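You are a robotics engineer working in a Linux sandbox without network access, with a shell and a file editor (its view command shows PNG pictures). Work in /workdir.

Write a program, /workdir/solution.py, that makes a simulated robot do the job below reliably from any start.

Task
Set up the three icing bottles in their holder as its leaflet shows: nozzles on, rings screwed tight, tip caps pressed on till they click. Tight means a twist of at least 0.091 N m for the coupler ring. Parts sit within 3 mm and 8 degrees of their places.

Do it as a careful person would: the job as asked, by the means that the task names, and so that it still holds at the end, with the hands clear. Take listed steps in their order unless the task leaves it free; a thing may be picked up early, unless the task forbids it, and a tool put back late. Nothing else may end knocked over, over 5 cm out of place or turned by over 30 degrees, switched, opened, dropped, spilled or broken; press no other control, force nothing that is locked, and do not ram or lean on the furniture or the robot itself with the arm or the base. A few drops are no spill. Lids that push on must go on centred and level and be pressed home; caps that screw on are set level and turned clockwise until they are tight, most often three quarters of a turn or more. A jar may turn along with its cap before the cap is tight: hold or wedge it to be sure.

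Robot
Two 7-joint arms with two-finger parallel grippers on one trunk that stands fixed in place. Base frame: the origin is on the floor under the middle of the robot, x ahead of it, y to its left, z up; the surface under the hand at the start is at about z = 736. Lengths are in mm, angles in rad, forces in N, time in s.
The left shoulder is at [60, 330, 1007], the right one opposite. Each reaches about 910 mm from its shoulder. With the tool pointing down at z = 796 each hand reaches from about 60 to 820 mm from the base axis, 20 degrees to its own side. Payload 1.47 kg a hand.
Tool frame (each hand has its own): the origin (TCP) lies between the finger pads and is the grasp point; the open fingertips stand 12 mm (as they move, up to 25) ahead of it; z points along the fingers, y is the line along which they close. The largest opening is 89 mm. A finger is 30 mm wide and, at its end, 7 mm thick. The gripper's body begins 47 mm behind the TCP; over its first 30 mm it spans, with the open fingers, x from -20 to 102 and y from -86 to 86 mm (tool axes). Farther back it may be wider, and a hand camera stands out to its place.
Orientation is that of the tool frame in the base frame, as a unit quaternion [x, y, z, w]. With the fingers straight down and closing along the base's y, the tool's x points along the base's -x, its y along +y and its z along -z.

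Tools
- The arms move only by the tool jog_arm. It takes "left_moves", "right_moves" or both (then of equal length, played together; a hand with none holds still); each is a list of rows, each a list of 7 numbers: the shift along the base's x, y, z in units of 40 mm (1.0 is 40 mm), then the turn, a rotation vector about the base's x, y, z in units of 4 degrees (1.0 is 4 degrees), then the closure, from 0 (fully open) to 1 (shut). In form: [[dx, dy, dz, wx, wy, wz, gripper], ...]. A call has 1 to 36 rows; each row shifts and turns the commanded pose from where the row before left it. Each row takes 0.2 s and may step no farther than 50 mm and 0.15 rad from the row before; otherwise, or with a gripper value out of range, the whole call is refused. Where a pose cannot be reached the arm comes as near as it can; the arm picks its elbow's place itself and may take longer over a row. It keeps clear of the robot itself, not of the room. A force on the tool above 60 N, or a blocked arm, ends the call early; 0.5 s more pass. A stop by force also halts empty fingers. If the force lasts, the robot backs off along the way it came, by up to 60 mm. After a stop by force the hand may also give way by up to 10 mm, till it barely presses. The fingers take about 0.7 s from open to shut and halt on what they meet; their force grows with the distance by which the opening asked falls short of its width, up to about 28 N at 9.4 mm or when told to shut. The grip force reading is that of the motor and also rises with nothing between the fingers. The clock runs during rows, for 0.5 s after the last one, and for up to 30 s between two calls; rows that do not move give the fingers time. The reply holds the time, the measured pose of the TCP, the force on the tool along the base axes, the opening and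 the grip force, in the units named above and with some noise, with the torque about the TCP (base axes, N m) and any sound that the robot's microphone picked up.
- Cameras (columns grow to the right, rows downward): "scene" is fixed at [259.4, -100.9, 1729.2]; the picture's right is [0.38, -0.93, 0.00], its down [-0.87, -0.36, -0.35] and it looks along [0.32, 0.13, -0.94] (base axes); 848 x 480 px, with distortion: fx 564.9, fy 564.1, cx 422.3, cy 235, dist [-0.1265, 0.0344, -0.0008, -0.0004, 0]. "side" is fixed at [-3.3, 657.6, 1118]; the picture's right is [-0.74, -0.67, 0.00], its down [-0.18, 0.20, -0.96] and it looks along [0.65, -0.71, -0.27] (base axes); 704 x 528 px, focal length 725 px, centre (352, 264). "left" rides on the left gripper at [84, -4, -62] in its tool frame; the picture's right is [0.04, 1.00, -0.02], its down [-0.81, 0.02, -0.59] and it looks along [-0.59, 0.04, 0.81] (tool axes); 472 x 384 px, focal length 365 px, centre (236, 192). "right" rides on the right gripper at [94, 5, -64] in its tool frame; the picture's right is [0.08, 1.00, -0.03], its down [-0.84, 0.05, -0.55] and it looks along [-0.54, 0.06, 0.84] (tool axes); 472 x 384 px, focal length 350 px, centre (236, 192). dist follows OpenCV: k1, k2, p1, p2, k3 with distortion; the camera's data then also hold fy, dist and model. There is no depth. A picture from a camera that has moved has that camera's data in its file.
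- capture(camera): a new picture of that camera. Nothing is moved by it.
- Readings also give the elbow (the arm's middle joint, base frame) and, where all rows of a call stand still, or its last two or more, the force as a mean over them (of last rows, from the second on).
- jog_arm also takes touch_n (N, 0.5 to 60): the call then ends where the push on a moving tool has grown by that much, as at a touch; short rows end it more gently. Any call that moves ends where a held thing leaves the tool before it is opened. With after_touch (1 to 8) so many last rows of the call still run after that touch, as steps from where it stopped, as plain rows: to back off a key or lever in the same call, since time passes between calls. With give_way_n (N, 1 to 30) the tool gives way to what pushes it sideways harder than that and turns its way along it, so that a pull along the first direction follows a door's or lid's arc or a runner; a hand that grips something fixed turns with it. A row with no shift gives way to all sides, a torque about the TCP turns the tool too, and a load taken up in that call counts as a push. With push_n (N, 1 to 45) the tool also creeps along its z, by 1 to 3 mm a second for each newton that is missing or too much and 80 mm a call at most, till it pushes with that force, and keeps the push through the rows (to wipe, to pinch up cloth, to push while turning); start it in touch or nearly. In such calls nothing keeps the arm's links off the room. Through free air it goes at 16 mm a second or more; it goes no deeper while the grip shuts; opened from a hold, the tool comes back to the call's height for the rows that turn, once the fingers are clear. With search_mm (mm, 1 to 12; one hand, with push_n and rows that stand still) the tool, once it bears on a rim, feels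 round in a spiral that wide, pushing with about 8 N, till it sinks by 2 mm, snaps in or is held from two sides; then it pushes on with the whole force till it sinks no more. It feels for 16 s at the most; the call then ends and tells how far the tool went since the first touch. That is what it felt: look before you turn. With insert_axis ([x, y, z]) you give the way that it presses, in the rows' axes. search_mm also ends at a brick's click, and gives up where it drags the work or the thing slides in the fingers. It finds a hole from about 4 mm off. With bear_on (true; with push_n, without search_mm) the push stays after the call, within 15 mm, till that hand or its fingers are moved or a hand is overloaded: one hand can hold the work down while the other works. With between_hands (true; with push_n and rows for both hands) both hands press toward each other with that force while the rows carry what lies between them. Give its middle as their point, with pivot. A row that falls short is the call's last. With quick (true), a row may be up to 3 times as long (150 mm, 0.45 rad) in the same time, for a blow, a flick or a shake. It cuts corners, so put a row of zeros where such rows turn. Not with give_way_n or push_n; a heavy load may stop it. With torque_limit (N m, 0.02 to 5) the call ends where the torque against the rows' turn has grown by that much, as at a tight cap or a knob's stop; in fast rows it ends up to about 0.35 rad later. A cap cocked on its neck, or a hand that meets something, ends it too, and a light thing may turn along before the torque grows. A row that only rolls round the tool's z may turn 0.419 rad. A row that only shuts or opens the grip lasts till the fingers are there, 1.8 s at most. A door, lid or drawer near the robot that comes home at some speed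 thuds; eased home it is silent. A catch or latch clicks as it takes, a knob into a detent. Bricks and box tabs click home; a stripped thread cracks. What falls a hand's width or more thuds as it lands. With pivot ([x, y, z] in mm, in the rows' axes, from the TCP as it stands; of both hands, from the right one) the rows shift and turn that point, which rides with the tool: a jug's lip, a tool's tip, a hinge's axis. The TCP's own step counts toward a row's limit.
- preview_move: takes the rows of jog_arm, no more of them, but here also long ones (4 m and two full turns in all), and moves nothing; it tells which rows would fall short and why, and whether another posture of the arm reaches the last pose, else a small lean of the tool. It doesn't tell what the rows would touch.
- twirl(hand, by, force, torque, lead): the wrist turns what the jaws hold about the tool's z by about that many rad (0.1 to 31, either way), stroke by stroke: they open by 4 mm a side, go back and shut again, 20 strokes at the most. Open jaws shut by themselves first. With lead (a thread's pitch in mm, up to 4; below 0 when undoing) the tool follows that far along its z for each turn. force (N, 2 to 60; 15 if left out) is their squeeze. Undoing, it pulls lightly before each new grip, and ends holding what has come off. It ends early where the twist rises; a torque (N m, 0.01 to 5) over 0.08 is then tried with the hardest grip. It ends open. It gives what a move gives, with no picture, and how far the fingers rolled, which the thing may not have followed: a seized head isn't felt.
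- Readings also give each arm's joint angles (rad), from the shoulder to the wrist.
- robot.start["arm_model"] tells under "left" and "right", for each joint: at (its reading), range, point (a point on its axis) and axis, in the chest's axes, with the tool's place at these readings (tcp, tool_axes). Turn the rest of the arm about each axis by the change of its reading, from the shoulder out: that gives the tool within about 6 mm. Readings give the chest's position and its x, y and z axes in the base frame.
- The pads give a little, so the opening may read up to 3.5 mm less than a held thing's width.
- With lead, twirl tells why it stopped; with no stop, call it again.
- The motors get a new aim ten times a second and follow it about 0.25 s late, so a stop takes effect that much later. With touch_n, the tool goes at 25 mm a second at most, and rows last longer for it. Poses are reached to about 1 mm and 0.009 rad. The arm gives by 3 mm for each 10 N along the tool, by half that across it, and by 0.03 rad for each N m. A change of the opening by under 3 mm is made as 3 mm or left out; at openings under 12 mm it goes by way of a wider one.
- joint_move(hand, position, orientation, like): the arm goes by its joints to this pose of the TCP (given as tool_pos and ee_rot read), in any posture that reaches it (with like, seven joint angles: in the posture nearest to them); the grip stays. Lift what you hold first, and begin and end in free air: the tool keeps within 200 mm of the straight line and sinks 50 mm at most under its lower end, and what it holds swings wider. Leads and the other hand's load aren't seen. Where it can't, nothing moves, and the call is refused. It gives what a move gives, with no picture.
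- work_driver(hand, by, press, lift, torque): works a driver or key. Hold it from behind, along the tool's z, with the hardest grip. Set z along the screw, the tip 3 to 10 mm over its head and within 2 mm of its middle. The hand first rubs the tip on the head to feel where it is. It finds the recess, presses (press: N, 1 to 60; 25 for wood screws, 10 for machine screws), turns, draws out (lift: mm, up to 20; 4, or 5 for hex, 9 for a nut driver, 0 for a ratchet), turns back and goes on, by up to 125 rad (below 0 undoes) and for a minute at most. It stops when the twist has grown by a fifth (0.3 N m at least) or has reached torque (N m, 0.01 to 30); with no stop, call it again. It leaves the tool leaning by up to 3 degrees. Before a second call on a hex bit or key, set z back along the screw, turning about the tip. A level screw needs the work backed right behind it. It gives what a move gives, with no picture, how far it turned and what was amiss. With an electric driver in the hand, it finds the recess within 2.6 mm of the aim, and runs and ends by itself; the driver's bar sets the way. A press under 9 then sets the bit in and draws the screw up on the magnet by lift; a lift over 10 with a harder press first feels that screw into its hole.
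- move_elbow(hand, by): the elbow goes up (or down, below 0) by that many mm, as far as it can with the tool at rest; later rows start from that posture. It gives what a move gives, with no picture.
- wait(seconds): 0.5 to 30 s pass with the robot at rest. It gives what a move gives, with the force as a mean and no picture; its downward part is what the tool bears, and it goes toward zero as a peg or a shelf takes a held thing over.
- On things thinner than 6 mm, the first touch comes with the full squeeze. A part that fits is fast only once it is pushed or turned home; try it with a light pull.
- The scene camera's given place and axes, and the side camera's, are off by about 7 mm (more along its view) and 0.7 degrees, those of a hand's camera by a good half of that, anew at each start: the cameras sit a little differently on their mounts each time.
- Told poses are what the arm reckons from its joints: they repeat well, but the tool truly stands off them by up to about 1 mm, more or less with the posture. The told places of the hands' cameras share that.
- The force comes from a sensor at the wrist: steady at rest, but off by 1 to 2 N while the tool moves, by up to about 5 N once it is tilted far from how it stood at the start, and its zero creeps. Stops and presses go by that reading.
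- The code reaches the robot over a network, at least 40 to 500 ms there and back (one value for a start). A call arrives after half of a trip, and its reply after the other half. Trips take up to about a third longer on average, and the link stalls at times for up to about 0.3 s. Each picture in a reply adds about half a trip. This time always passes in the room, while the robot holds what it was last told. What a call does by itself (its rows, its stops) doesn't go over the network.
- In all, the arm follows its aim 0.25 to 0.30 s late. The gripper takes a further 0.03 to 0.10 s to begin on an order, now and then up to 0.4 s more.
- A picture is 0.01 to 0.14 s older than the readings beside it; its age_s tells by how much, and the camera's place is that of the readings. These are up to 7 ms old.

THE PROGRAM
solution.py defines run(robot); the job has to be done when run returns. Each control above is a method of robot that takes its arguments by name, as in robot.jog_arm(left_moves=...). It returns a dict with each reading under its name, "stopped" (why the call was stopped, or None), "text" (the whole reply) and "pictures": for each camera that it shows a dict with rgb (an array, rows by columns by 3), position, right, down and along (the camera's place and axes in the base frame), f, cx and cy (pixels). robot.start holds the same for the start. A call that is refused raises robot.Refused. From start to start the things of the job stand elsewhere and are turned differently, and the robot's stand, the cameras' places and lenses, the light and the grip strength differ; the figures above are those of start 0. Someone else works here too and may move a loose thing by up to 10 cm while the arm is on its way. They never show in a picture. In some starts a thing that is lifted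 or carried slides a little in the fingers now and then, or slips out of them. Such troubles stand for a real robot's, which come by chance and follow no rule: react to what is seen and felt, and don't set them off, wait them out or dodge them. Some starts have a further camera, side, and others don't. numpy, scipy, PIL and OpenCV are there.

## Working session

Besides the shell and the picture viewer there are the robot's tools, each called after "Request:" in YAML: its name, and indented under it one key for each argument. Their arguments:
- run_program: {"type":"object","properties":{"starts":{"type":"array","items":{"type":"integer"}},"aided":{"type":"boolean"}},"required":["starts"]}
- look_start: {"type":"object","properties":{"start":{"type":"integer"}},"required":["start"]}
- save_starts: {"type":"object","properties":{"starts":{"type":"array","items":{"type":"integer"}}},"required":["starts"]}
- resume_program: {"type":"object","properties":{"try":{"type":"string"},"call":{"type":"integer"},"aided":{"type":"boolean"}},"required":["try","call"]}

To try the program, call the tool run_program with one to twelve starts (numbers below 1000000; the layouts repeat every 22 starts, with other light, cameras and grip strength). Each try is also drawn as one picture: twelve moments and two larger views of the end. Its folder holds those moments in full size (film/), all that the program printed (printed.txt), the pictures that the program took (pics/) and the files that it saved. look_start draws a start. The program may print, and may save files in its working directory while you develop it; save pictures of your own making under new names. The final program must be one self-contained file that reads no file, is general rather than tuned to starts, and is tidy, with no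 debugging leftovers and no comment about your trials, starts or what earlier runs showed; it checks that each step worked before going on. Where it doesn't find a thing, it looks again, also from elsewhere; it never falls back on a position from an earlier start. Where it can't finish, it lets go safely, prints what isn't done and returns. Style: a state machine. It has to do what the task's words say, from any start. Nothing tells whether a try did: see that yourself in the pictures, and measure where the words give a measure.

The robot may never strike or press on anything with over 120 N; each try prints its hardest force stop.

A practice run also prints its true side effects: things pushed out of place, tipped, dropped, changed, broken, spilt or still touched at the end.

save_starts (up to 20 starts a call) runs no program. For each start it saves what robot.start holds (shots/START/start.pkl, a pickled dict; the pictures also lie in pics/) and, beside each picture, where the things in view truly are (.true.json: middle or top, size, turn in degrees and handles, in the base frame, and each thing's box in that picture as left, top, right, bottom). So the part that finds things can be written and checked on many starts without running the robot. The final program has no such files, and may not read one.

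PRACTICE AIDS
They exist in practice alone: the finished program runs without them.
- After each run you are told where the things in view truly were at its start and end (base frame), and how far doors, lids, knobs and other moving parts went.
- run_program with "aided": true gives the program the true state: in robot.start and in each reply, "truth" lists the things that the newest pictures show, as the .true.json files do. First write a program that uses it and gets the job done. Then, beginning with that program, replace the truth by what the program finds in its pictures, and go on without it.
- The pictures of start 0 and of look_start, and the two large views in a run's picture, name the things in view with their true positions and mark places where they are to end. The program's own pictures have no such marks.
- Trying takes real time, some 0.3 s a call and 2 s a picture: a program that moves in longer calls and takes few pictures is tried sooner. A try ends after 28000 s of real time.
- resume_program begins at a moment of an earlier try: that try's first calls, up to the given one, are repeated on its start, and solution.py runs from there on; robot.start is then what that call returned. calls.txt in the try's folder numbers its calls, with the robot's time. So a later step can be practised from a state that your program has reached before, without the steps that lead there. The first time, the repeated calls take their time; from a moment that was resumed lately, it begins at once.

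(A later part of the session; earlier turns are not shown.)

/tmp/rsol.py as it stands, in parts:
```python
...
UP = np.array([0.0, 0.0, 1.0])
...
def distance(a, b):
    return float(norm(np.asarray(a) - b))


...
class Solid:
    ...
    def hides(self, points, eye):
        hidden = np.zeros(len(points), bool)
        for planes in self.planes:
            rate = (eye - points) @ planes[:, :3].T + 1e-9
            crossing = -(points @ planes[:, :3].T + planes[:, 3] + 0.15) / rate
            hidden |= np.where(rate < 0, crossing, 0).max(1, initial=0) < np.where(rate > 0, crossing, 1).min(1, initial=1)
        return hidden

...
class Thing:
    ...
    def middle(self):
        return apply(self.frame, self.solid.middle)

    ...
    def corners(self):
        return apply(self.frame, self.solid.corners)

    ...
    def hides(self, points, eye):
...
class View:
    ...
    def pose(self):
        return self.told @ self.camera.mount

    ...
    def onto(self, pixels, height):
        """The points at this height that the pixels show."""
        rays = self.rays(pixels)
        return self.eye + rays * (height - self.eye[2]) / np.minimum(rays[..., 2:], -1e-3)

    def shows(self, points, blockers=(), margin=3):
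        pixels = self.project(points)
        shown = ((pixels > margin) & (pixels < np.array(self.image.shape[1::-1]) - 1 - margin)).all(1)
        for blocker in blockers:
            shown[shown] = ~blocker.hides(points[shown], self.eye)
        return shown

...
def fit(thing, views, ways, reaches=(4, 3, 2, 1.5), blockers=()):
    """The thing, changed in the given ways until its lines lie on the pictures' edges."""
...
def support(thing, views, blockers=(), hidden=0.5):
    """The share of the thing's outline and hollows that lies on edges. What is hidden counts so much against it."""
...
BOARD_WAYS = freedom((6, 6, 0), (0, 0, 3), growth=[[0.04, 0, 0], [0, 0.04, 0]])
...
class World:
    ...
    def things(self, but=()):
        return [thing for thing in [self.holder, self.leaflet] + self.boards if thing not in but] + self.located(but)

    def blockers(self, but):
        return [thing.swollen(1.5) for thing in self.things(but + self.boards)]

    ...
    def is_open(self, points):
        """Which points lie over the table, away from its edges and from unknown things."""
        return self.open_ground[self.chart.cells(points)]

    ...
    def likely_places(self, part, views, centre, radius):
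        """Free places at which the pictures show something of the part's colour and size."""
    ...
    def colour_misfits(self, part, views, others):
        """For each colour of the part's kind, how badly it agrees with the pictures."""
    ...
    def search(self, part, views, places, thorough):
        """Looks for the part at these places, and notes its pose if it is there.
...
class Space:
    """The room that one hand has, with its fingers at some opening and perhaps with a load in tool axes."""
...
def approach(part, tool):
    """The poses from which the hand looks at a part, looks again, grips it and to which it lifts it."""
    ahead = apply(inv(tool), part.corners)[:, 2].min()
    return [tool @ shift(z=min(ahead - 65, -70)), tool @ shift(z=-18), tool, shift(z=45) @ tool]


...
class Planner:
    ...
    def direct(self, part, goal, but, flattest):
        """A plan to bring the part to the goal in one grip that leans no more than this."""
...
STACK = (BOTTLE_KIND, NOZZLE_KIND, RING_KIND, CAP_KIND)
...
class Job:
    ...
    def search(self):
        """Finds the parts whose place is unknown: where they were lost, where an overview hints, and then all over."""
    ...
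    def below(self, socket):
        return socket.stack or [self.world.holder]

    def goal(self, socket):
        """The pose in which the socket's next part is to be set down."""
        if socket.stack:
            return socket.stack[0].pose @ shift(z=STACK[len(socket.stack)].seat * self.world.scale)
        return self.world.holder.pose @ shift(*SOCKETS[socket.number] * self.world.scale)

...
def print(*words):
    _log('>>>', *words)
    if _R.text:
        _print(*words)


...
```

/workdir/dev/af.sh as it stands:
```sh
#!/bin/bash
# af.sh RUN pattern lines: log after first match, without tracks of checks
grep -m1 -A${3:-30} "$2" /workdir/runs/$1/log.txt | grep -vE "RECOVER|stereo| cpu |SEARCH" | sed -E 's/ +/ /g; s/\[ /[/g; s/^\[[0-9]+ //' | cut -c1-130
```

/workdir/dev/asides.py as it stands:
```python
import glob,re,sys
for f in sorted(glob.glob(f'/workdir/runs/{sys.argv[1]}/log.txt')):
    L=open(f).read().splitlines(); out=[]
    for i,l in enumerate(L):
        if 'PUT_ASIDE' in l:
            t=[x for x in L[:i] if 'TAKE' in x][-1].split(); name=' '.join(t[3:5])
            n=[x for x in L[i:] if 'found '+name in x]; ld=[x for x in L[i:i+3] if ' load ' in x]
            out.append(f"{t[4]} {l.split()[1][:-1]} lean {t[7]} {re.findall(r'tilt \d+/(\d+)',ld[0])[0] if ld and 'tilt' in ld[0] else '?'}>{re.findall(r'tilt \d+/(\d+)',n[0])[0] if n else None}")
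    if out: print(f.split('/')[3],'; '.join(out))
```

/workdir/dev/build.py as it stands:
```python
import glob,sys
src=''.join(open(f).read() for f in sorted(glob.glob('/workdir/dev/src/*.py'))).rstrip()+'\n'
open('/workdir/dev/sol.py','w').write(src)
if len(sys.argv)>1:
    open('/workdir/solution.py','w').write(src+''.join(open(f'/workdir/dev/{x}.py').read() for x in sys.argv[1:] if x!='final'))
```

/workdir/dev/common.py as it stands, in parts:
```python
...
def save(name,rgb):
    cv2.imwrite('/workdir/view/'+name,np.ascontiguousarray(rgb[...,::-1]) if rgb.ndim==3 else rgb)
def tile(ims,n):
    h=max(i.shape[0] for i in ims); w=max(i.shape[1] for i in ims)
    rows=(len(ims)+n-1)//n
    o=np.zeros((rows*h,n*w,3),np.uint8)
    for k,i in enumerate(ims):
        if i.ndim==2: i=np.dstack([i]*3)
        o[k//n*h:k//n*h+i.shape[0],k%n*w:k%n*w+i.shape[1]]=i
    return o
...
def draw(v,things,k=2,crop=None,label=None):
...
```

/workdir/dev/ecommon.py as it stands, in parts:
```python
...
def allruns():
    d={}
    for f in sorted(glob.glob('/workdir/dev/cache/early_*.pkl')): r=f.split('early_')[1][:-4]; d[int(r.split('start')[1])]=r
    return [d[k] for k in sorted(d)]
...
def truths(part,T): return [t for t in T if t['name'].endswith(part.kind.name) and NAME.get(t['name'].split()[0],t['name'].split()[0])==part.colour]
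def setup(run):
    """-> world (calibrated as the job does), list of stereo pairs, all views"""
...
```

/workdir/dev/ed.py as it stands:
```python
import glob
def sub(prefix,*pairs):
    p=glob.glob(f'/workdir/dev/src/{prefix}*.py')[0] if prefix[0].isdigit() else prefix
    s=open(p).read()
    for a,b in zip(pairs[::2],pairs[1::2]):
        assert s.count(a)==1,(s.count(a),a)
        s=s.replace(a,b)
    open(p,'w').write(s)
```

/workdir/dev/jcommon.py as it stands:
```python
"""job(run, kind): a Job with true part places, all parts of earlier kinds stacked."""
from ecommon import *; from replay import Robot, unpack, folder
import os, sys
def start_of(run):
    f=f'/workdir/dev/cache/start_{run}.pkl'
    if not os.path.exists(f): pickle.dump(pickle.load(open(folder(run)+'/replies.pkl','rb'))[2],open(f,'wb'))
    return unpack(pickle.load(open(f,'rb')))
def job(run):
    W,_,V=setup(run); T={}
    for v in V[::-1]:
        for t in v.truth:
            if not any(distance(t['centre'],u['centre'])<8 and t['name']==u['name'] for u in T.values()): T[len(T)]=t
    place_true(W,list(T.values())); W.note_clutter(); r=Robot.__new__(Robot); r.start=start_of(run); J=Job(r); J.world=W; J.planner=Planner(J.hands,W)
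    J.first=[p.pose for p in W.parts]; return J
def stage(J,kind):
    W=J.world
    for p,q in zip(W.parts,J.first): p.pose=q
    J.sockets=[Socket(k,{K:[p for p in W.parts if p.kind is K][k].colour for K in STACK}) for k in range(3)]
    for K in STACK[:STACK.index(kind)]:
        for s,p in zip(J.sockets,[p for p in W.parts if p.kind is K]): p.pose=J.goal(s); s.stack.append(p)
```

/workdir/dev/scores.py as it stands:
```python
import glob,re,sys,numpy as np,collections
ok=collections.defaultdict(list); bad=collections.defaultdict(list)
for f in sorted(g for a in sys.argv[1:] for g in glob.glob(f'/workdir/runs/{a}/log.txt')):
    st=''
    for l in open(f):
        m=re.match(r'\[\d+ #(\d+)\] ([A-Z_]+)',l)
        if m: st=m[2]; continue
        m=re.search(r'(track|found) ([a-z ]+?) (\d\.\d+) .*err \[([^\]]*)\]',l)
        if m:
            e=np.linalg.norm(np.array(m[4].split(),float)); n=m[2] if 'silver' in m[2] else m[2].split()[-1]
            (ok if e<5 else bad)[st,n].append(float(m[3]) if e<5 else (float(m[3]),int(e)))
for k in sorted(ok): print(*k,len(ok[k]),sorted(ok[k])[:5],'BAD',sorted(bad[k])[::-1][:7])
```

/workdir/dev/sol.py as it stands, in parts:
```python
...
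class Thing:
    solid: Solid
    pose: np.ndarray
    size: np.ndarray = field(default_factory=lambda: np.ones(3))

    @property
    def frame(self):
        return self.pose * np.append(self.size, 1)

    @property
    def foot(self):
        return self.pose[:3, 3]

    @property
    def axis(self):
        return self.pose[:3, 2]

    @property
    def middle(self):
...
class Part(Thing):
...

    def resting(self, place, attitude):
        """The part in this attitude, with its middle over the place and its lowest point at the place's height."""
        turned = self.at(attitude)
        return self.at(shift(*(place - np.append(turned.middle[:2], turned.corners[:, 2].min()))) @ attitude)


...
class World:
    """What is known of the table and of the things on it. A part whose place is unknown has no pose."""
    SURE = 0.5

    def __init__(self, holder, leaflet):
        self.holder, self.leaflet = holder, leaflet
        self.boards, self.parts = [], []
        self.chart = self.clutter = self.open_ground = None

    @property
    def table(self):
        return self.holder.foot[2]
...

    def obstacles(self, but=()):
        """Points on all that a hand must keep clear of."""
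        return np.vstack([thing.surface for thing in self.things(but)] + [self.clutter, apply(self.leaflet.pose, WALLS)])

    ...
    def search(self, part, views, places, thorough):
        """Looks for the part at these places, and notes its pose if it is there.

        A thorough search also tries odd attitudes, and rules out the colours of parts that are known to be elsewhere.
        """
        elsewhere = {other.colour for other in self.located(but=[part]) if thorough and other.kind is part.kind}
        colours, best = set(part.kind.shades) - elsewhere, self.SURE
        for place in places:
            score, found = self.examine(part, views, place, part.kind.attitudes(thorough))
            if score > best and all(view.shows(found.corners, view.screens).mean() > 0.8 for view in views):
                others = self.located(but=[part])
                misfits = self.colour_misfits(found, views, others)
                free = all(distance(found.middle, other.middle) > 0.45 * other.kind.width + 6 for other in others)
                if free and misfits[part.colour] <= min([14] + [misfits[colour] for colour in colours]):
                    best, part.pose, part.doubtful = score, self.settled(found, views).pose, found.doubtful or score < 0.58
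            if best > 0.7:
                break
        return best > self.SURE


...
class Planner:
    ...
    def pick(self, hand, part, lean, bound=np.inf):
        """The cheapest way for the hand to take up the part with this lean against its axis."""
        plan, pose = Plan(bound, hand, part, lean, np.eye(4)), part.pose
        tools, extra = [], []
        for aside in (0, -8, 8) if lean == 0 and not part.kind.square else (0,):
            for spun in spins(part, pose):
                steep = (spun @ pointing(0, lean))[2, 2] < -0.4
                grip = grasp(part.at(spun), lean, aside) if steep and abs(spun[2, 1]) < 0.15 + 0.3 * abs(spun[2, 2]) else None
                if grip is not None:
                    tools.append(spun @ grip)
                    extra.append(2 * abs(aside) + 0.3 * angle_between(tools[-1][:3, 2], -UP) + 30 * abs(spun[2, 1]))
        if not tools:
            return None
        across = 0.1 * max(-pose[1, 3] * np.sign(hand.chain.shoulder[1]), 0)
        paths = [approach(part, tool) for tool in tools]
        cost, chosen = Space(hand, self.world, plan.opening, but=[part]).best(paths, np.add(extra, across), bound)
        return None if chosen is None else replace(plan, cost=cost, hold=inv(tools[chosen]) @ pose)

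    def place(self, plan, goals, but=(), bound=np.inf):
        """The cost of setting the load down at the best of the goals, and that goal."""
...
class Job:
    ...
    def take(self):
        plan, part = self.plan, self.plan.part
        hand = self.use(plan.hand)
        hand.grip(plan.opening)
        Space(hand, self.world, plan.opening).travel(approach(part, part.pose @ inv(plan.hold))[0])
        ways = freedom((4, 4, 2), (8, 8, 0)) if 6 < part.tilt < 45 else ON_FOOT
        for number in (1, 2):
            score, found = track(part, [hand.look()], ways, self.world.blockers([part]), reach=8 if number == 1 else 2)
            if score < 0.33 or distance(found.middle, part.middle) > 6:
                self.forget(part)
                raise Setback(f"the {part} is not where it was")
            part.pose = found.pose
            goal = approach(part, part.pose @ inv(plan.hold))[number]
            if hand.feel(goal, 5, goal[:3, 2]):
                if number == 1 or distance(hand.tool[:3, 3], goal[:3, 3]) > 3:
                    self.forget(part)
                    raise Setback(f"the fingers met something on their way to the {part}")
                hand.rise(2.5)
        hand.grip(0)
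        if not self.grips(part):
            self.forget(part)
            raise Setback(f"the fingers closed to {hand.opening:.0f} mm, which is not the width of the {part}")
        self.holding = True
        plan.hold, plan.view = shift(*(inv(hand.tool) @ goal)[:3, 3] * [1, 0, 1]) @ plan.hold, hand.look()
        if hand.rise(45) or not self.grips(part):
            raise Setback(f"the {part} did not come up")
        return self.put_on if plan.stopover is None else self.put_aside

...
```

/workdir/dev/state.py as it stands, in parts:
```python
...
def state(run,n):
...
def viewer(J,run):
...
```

```bash
cd /workdir/dev; python3 - <<'EOF'
import ed
ed.sub('25','''    def resting(self, place, attitude):''','''    @property
    def clarity(self):
        """How well its outline shows. Polished silver mirrors what it lies on."""
        return 0.8 if self.colour == "silver" else 1.0

    def resting(self, place, attitude):''')
ed.sub('45','''    SURE = 0.5
''','','''        colours, best = set(part.kind.shades) - elsewhere, self.SURE
''','''        colours = set(part.kind.shades) - elsewhere
        best = least = (0.43 if thorough else 0.5) * part.clarity
''','return best > self.SURE','return best > least',
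'A thorough search also tries odd attitudes, and rules out','A thorough search asks for less, also tries odd attitudes, and rules out')
ed.sub('70','if score < 0.33 or distance(found.middle, part.middle) > 6:','if score < 0.3 * part.clarity or distance(found.middle, part.middle) > 6:')
EOF
grep -n SURE src/*.py t23.py; python3 build.py; cat t23.py; export OMP_NUM_THREADS=1 OPENBLAS_NUM_THREADS=1; (timeout 550 python3 t23.py > /tmp/a.txt 2>&1 & timeout 550 python3 t28.py nozzle 30 44 > /tmp/b.txt 2>&1; wait); cut -c1-200 /tmp/a.txt; grep -vE ": (90|95|100)>32 DIRECT" /tmp/b.txt; wc -l /tmp/b.txt
```

```text
from ecommon import *; import sys,time
E={}
for run in sys.argv[1:] or allruns():
    W,P,V=setup(run); line=run; t0=time.process_time()
    for views in P:
        T=[t for t in views[0].truth if any(distance(t['centre'],u['centre'])<2 for u in views[1].truth)]
        centre=views[0].onto(views[0].centre[None],W.table+15)[0]-15*UP
        W.boards=[fit(b,views,BOARD_WAYS,(7,5,3,2),W.blockers([])) for b in W.boards]
        for p in W.parts:
            if p.pose is not None: continue
            ok=W.search(p,views,W.likely_places(p,views,centre,220),False)
            c=[t for t in truths(p,T) if all(v.shows(np.array([t['centre']]),v.screens,25)[0] for v in views) and all(distance(t['centre'],o.middle)>8 for o in W.located([p]))]
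            if ok:
                t=min(truths(p,views[0].truth+views[1].truth),key=lambda t:distance(t['centre'],p.middle),default=None)
                e=p.middle-t['centre'] if t else np.full(3,99.); E.setdefault(p.kind.name,[]).append(e)
                if norm(e)>3: line+=f' [{p} err {e.round(1)} tilt {p.tilt:.0f}/{t and t["tilt"]}]'
            elif c: line+=f' [MISS {p} #{views[0].n}]'
    print(line,len(P),f'{time.process_time()-t0:.0f}s left',[str(p) for p in W.parts if p.pose is None],flush=True)
for k,e in E.items(): print(k,len(e),np.mean(e,0),np.std(e,0),abs(np.array(e)).max(0))
011_start0 1 9s left ['blue bottle', 'green bottle', 'pink bottle', 'green cap']
010_start1 2 15s left []
013_start2 [blue cap err [104.3 555.1   3.8] tilt 115/0] [pink cap err [-2.8 -0.3  1.3] tilt 180/180] [white ring err [-2.5 -0.9  1.9] tilt 0/0] [white ring err [-1.9 -1.6  1.9] tilt 0/0] [black nozzl
010_start3 3 14s left ['blue bottle', 'green bottle', 'pink bottle', 'blue cap', 'green cap', 'pink cap', 'white ring', 'white ring', 'white ring', 'black nozzle', 'gold nozzle', 'silver nozzle']
016_start5 3 16s left []
017_start7 5 12s left []
013_start8 4 29s left []
016_start11 [silver nozzle err [ 189.3 -134.    -6.1] tilt 117/0] 7 17s left []
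017_start12 [MISS green bottle #40] 5 46s left []
017_start13 2 16s left []
017_start14 [white ring err [-0.9 -3.  -2.1] tilt 0/0] [white ring err [-0.1 -2.7 -2. ] tilt 0/0] 6 12s left []
017_start16 5 14s left []
017_start17 6 16s left []
016_start18 3 16s left []
017_start20 2 16s left []
016_start21 [silver nozzle err [ 69.5 629.  -13.5] tilt 84/0] 3 30s left []
013_start26 4 28s left []
017_start33 7 17s left []
cap 50 [ 1.89 10.88 -0.21] [14.64 77.74  0.83] [104.28 555.06   3.76]
ring 51 [-0.24 -0.34 -0.07] [0.7  0.95 0.77] [2.48 3.03 2.12]
nozzle 51 [ 4.59  9.47 -0.82] [27.88 89.55  2.08] [189.3  628.95  13.47]
bottle 48 [-0.25  0.04 -0.34] [0.45 0.61 0.58] [1.28 1.44 1.7 ]
30.0 [ 670. -143.] room 10 tilt 102 yaw -48: nudge[ 683. -189.] 95>32 DIRECT0 31s
30.1 [732. -47.] room 34 tilt 102 yaw -84: -125>90 95>32 DIRECT0 14s
30.2 [619. -11.] room 22 tilt 180 yaw -145: -125>112 95>32 DIRECT0 26s
31.0 [ 775. -223.] room 32 tilt 102 yaw 14: -110>90 90>32 DIRECT0 18s
31.2 [ 673. -103.] room 15 tilt 180 yaw 103: -125>112 90>32 DIRECT0 25s
32.2 [ 729. -200.] room 75 tilt 180 yaw 148: -125>112 90>32 DIRECT24 25s
33.0 [ 727. -263.] room 21 tilt 102 yaw 129: -110>90 90>32 DIRECT0 11s
33.1 [735.   8.] room 67 tilt 102 yaw 87: -125>90 90>32 DIRECT0 14s
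33.2 [ 741. -196.] room 16 tilt 102 yaw -71: -110>90 90>32 DIRECT0 12s
34.0 [752. -49.] room 33 tilt 102 yaw -76: nudge[719. -83.] 95>32 DIRECT12 26s
34.2 [ 595. -287.] room 51 tilt 180 yaw 112: -125>112 90>32 DIRECT0 26s
35.0 [743.  -6.] room 38 tilt 102 yaw 0: nudge[720. -48.] -110>90 95>32 DIRECT0 27s
35.2 [ 730. -187.] room 85 tilt 180 yaw 147: -140>112 95>32 DIRECT0 20s
36.2 [ 648. -174.] room 17 tilt 102 yaw -132: -110>90 90>32 DIRECT0 19s
38.2 [ 721. -142.] room 22 tilt 180 yaw 98: -140>112 90>32 DIRECT12 25s
39.1 [ 716. -321.] room 20 tilt 102 yaw -85: nudge[ 670. -309.] 95>32 DIRECT0 8s
39.2 [ 513. -160.] room 62 tilt 180 yaw -157: -125>112 95>32 DIRECT0 24s
40.0 [ 546. -146.] room 42 tilt 102 yaw -28: -110>90 90>32 DIRECT0 22s
41.1 [722. -22.] room 43 tilt 102 yaw -9: 110>90 95>32 DIRECT0 14s
35 /tmp/b.txt
```

```bash
cd /workdir/dev; cat > t35.py <<'EOF'
from ecommon import *
ims=[]
for run in ('013_start2','016_start11','016_start21'):
    W,P,V=setup(run)
    for views in P:
        centre=views[0].onto(views[0].centre[None],W.table+15)[0]-15*UP
        W.boards=[fit(b,views,BOARD_WAYS,(7,5,3,2),W.blockers([])) for b in W.boards]
        for p in W.parts:
            if p.pose is None and W.search(p,views,W.likely_places(p,views,centre,220),False):
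                e=min([distance(t['centre'],p.middle) for t in truths(p,views[0].truth+views[1].truth)]+[99])
                if e>20:
                    print(run,p,p.middle.round(),support(p,views,W.blockers([p])),W.is_open(p.middle[None]),W.colour_misfits(p,views,[])[p.colour]); ims+=[draw(v,x,k=2,crop=(p.middle,60)) for v in views for x in([],[p])]; p.pose=None
save('a.png',tile(ims,4))
EOF
python3 t35.py
```

```text
013_start2 blue cap [701. 360. 754.] 0.271010704037456 [ True] 10.848259993170952
016_start11 silver nozzle [ 669. -251.  742.] 0.46020743365439976 [ True] 6.720886355797595
016_start21 silver nozzle [806. 246. 749.] 0.3343889597724585 [ True] 10.455111758844055
```

View /workdir/view/a.png

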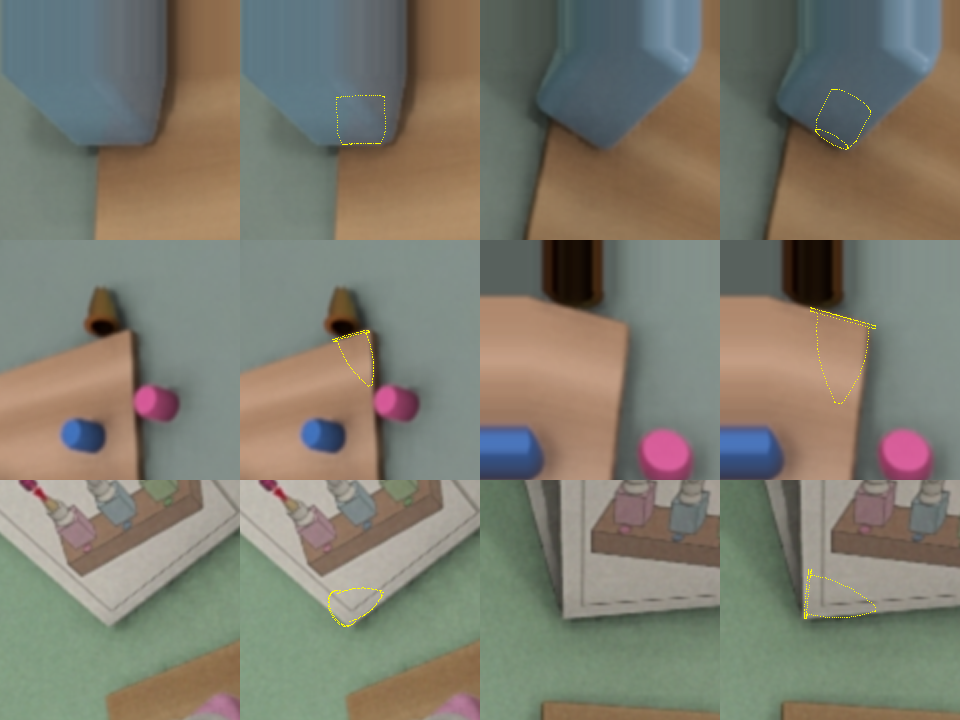

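```bash
cd /workdir/dev; python3 - <<'EOF'
import ed
ed.sub('45','best = least = (0.43 if thorough else 0.5) * part.clarity','best = least = 0.46 * part.clarity if thorough else 0.5')
EOF
python3 build.py debug; ./af.sh 021_start31 "dropped the white" 5; ./af.sh 021_start34 "dropped the silver" 60 | grep -E "silver|STUDY" | cut -c1-110; python3 asides.py '021*'; grep -c NUDGE ../runs/021*/log.txt | tr '\n' ' '
```

```text
#357] >>> take: dropped the white ring on purpose from 63
#358] ! jog_arm heard: thud
#359] ! jog_arm heard: thud
#161] >>> take: dropped the silver nozzle on purpose from 83
#197] found silver nozzle 0.65 err [0.1 -0.5 0.3] tilt 0/0 
#230] TAKE silver nozzle right lean 0 cost 41 socket 1 
#233] track silver nozzle 0.29 by [-2.4 2.2 -0. -0. -0. -0. ] err [-2.3 1.7 0.3] tilt 0/0
#233] >>> take: the silver nozzle is not where it was
#241] found silver nozzle 0.52 err [-0.3 0.3 -0.4] tilt 0/0 doubtful
#241] STUDY
#252] >>> study: the silver nozzle is not where it seemed to be
#287] found silver nozzle 0.59 err [-0.2 0.1 0.5] tilt 0/0 
#287] TAKE silver nozzle right lean 0 cost 53 socket 1 
#292] track silver nozzle 0.22 by [-1.4 1.3 -0.2 -0. -0. 0. ] err [-1.7 1.4 0.3] tilt 0/0
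#292] >>> take: the silver nozzle is not where it was
#300] found silver nozzle 0.40 err [-0.6 -0.5 0.5] tilt 6/0 doubtful
#300] STUDY
#311] >>> study: the silver nozzle is not where it seemed to be
021_start22 nozzle #212 lean -110 103>103; nozzle #250 lean -100 103>103; nozzle #295 lean -100 102>103; nozzle #331 lean -100 102>103; nozzle #376 lean -100 103>103; ring #504 lean -125 180>90; ring #544 lean 65 90>0
021_start23 nozzle #208 lean 90 103>0; cap #432 lean -95 90>90; cap #470 lean -65 90>0
021_start28 ring #496 lean 90 90>0
021_start29 nozzle #185 lean 95 102>0; cap #457 lean 65 90>0
021_start31 nozzle #301 lean 90 102>0
021_start34 ring #401 lean 78 90>0
021_start35 nozzle #263 lean 90 102>0
021_start38 nozzle #203 lean 125 98>103; nozzle #280 lean 95 102>0
../runs/021_start22/log.txt:0 ../runs/021_start23/log.txt:0 ../runs/021_start28/log.txt:0 ../runs/021_start29/log.txt:0 ../runs/021_start31/log.txt:3 ../runs/021_start34/log.txt:0 ../runs/021_start35/log.txt:1 ../runs/021_start38/log.txt:0 
```

```bash
cd /workdir/dev; grep -h -B2 -A5 NUDGE ../runs/021_start3[15]/log.txt | grep -E "found|NUDGE|touch|>>>" | sed -E 's/ +/ /g' | cut -c1-100; cat > t34.py <<'EOF'
from state import *; from sol import *
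np.set_printoptions(precision=2,suppress=True)
run='021_start34'; J=state(run,231); V=viewer(J,run); W=J.world
p=[p for p in W.parts if str(p)=='silver nozzle'][0]
vs=[V(n) for n,c in V.shots if (231<=n<=252 or n==292) and c!='scene']
print(p.middle,[round(float(support(p,[v])),2) for v in vs],[round(v.grain,2) for v in vs])
save('a.png',tile([draw(v,x,k=2,crop=(p.middle,50)) for x in ([],[p]) for v in vs],7))
EOF
python3 t34.py
```

```text
[342 #210] NUDGE
[370 #225] found silver nozzle 0.70 err [ 0.1 -0. 0.2] tilt 102/102 doubtful
[385 #236] found silver nozzle 0.58 err [0.1 0.1 0.1] tilt 102/102 doubtful
[385 #236] NUDGE
[413 #252] found silver nozzle 0.66 err [-0. 0. -0.2] tilt 102/102 doubtful
[428 #263] found silver nozzle 0.64 err [-0.3 0.1 0. ] tilt 102/102 doubtful
[428 #263] NUDGE
[457 #279] found silver nozzle 0.65 err [0.3 0.1 0.4] tilt 102/102 doubtful
[473 #290] found silver nozzle 0.57 err [ 0.4 0.1 -0.2] tilt 102/102 doubtful
[345 #225] NUDGE
[372 #241] found black nozzle 0.68 err [0.3 0.5 0.4] tilt 102/102 doubtful
[388 #252] found black nozzle 0.72 err [-0.4 0.2 0.2] tilt 102/102 doubtful
end of record
[617.1 -44.5 757.3] [0.07, 0.5, 0.26, 0.18, 0.27, 0.15, 0.05] [1.68, 1.62, 1.71, 1.69, 1.65, 1.75, 1.67]
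```

View /workdir/view/a.png

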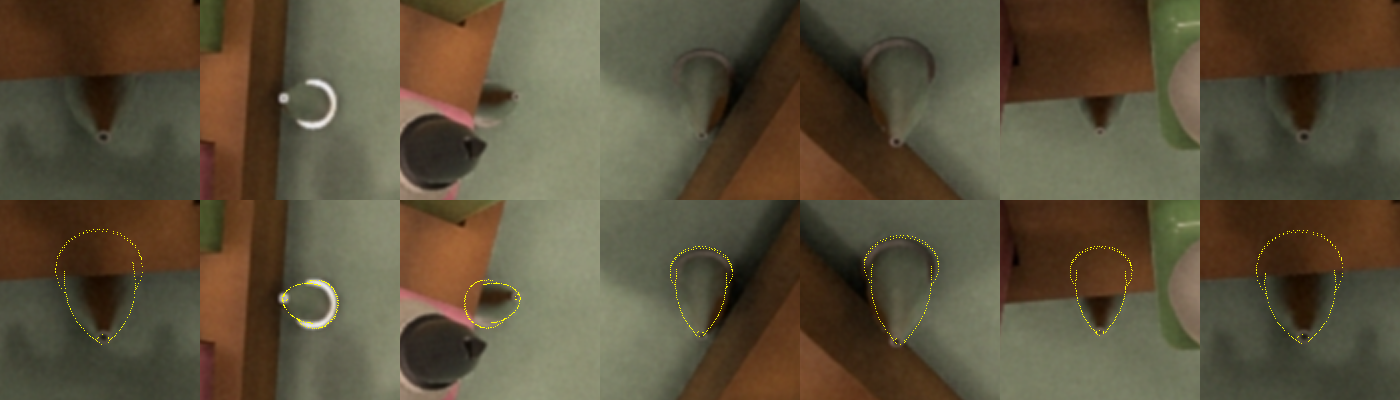

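```bash
cd /workdir/dev; python3 - <<'EOF'
import ed
ed.sub('60','''        across = 0.1 * max(-pose[1, 3] * np.sign(hand.chain.shoulder[1]), 0)
        paths = [approach(part, tool) for tool in tools]
        cost, chosen = Space(hand, self.world, plan.opening, but=[part]).best(paths, np.add(extra, across), bound)
''','''        paths = [approach(part, tool) for tool in tools]
        across = max(-pose[1, 3] * np.sign(hand.chain.shoulder[1]), 0)
        hidden = self.world.hidden_shares(part, [(path[0] @ hand.lens)[:3, 3] for path in paths])
        cost, chosen = Space(hand, self.world, plan.opening, but=[part]).best(paths, extra + 40 * hidden + 0.1 * across, bound)
''')
ed.sub('45','''    def obstacles(self, but=()):''','''    def hidden_shares(self, part, eyes):
        """How much of the part other things hide, as seen from each of these places."""
        points = part.corners[::5]
        others = [thing for thing in self.things([part] + self.boards) if distance(thing.middle, part.middle) < thing.solid.radius + 90]
        return np.array([np.mean(sum(thing.hides(points, eye) for thing in others) > 0) for eye in eyes])

    def obstacles(self, but=()):''')
EOF
python3 build.py debug; cat > t36.py <<'EOF'
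"""plans for all parts as they start"""
from jcommon import *; import time
for run in allruns()[int(sys.argv[1])::int(sys.argv[2])]:
    J=job(run); W=J.world; out=run[9:]; t=time.time()
    for K in STACK:
        stage(J,K)
        for s,p in zip(J.sockets,[p for p in W.parts if p.kind is K]):
            if p.pose is not None:
                q=J.planner.direct(p,J.goal(s),J.below(s),55); out+=f' {K.name[0]}{q.lean}/{q.cost:.0f}' if q else f' {K.name[0]}-({p.tilt:.0f})'
    print(out,f'{time.time()-t:.0f}s',flush=True)
EOF
export OMP_NUM_THREADS=1 OPENBLAS_NUM_THREADS=1; python3 t36.py 0 4 & python3 t36.py 1 4; wait
```

```text
0 b0/1 b0/1 b0/1 n0/0 n0/1 n0/1 r0/0 r0/0 r0/0 c0/2 c0/1 c0/2 4s
1 b12/14 b0/0 b0/0 n0/6 n0/5 n12/7 r0/0 r0/0 r0/0 c0/0 c0/0 c0/0 5s
5 b0/2 b0/1 b12/13 n0/0 n0/0 n12/9 r0/3 r0/0 r12/11 c0/0 c0/0 c12/11 5s
7 b0/1 b0/1 b0/2 n24/15 n12/10 n12/10 r24/19 r12/7 r24/14 c24/17 c12/8 c0/4 11s
12 b12/12 b0/1 b24/21 n24/24 n0/6 n0/0 r24/20 r0/5 r0/0 c24/19 c12/10 c0/0 9s
13 b0/1 b-(90) b24/19 n0/0 n0/3 n24/15 r0/0 r12/7 r24/19 c0/0 c12/7 c24/16 8s
17 b0/3 b0/1 b-45/48 n35/28 n0/2 n0/0 r0/8 r24/16 r0/0 c12/10 c24/17 c0/0 9s
18 b0/7 b0/2 b0/1 n0/6 n-(102) n0/0 r-12/13 r0/1 r0/0 c0/0 c0/0 c0/0 5s
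26 b12/9 b0/0 b-35/31 n0/1 n0/0 n0/0 r0/3 r0/0 r0/0 c0/3 c-55/47 c-12/12 6s
33 b0/1 b0/0 b-45/64 n0/0 n-(102) n0/13 r0/0 r0/7 r12/13 c0/0 c0/7 c12/18 6s
```

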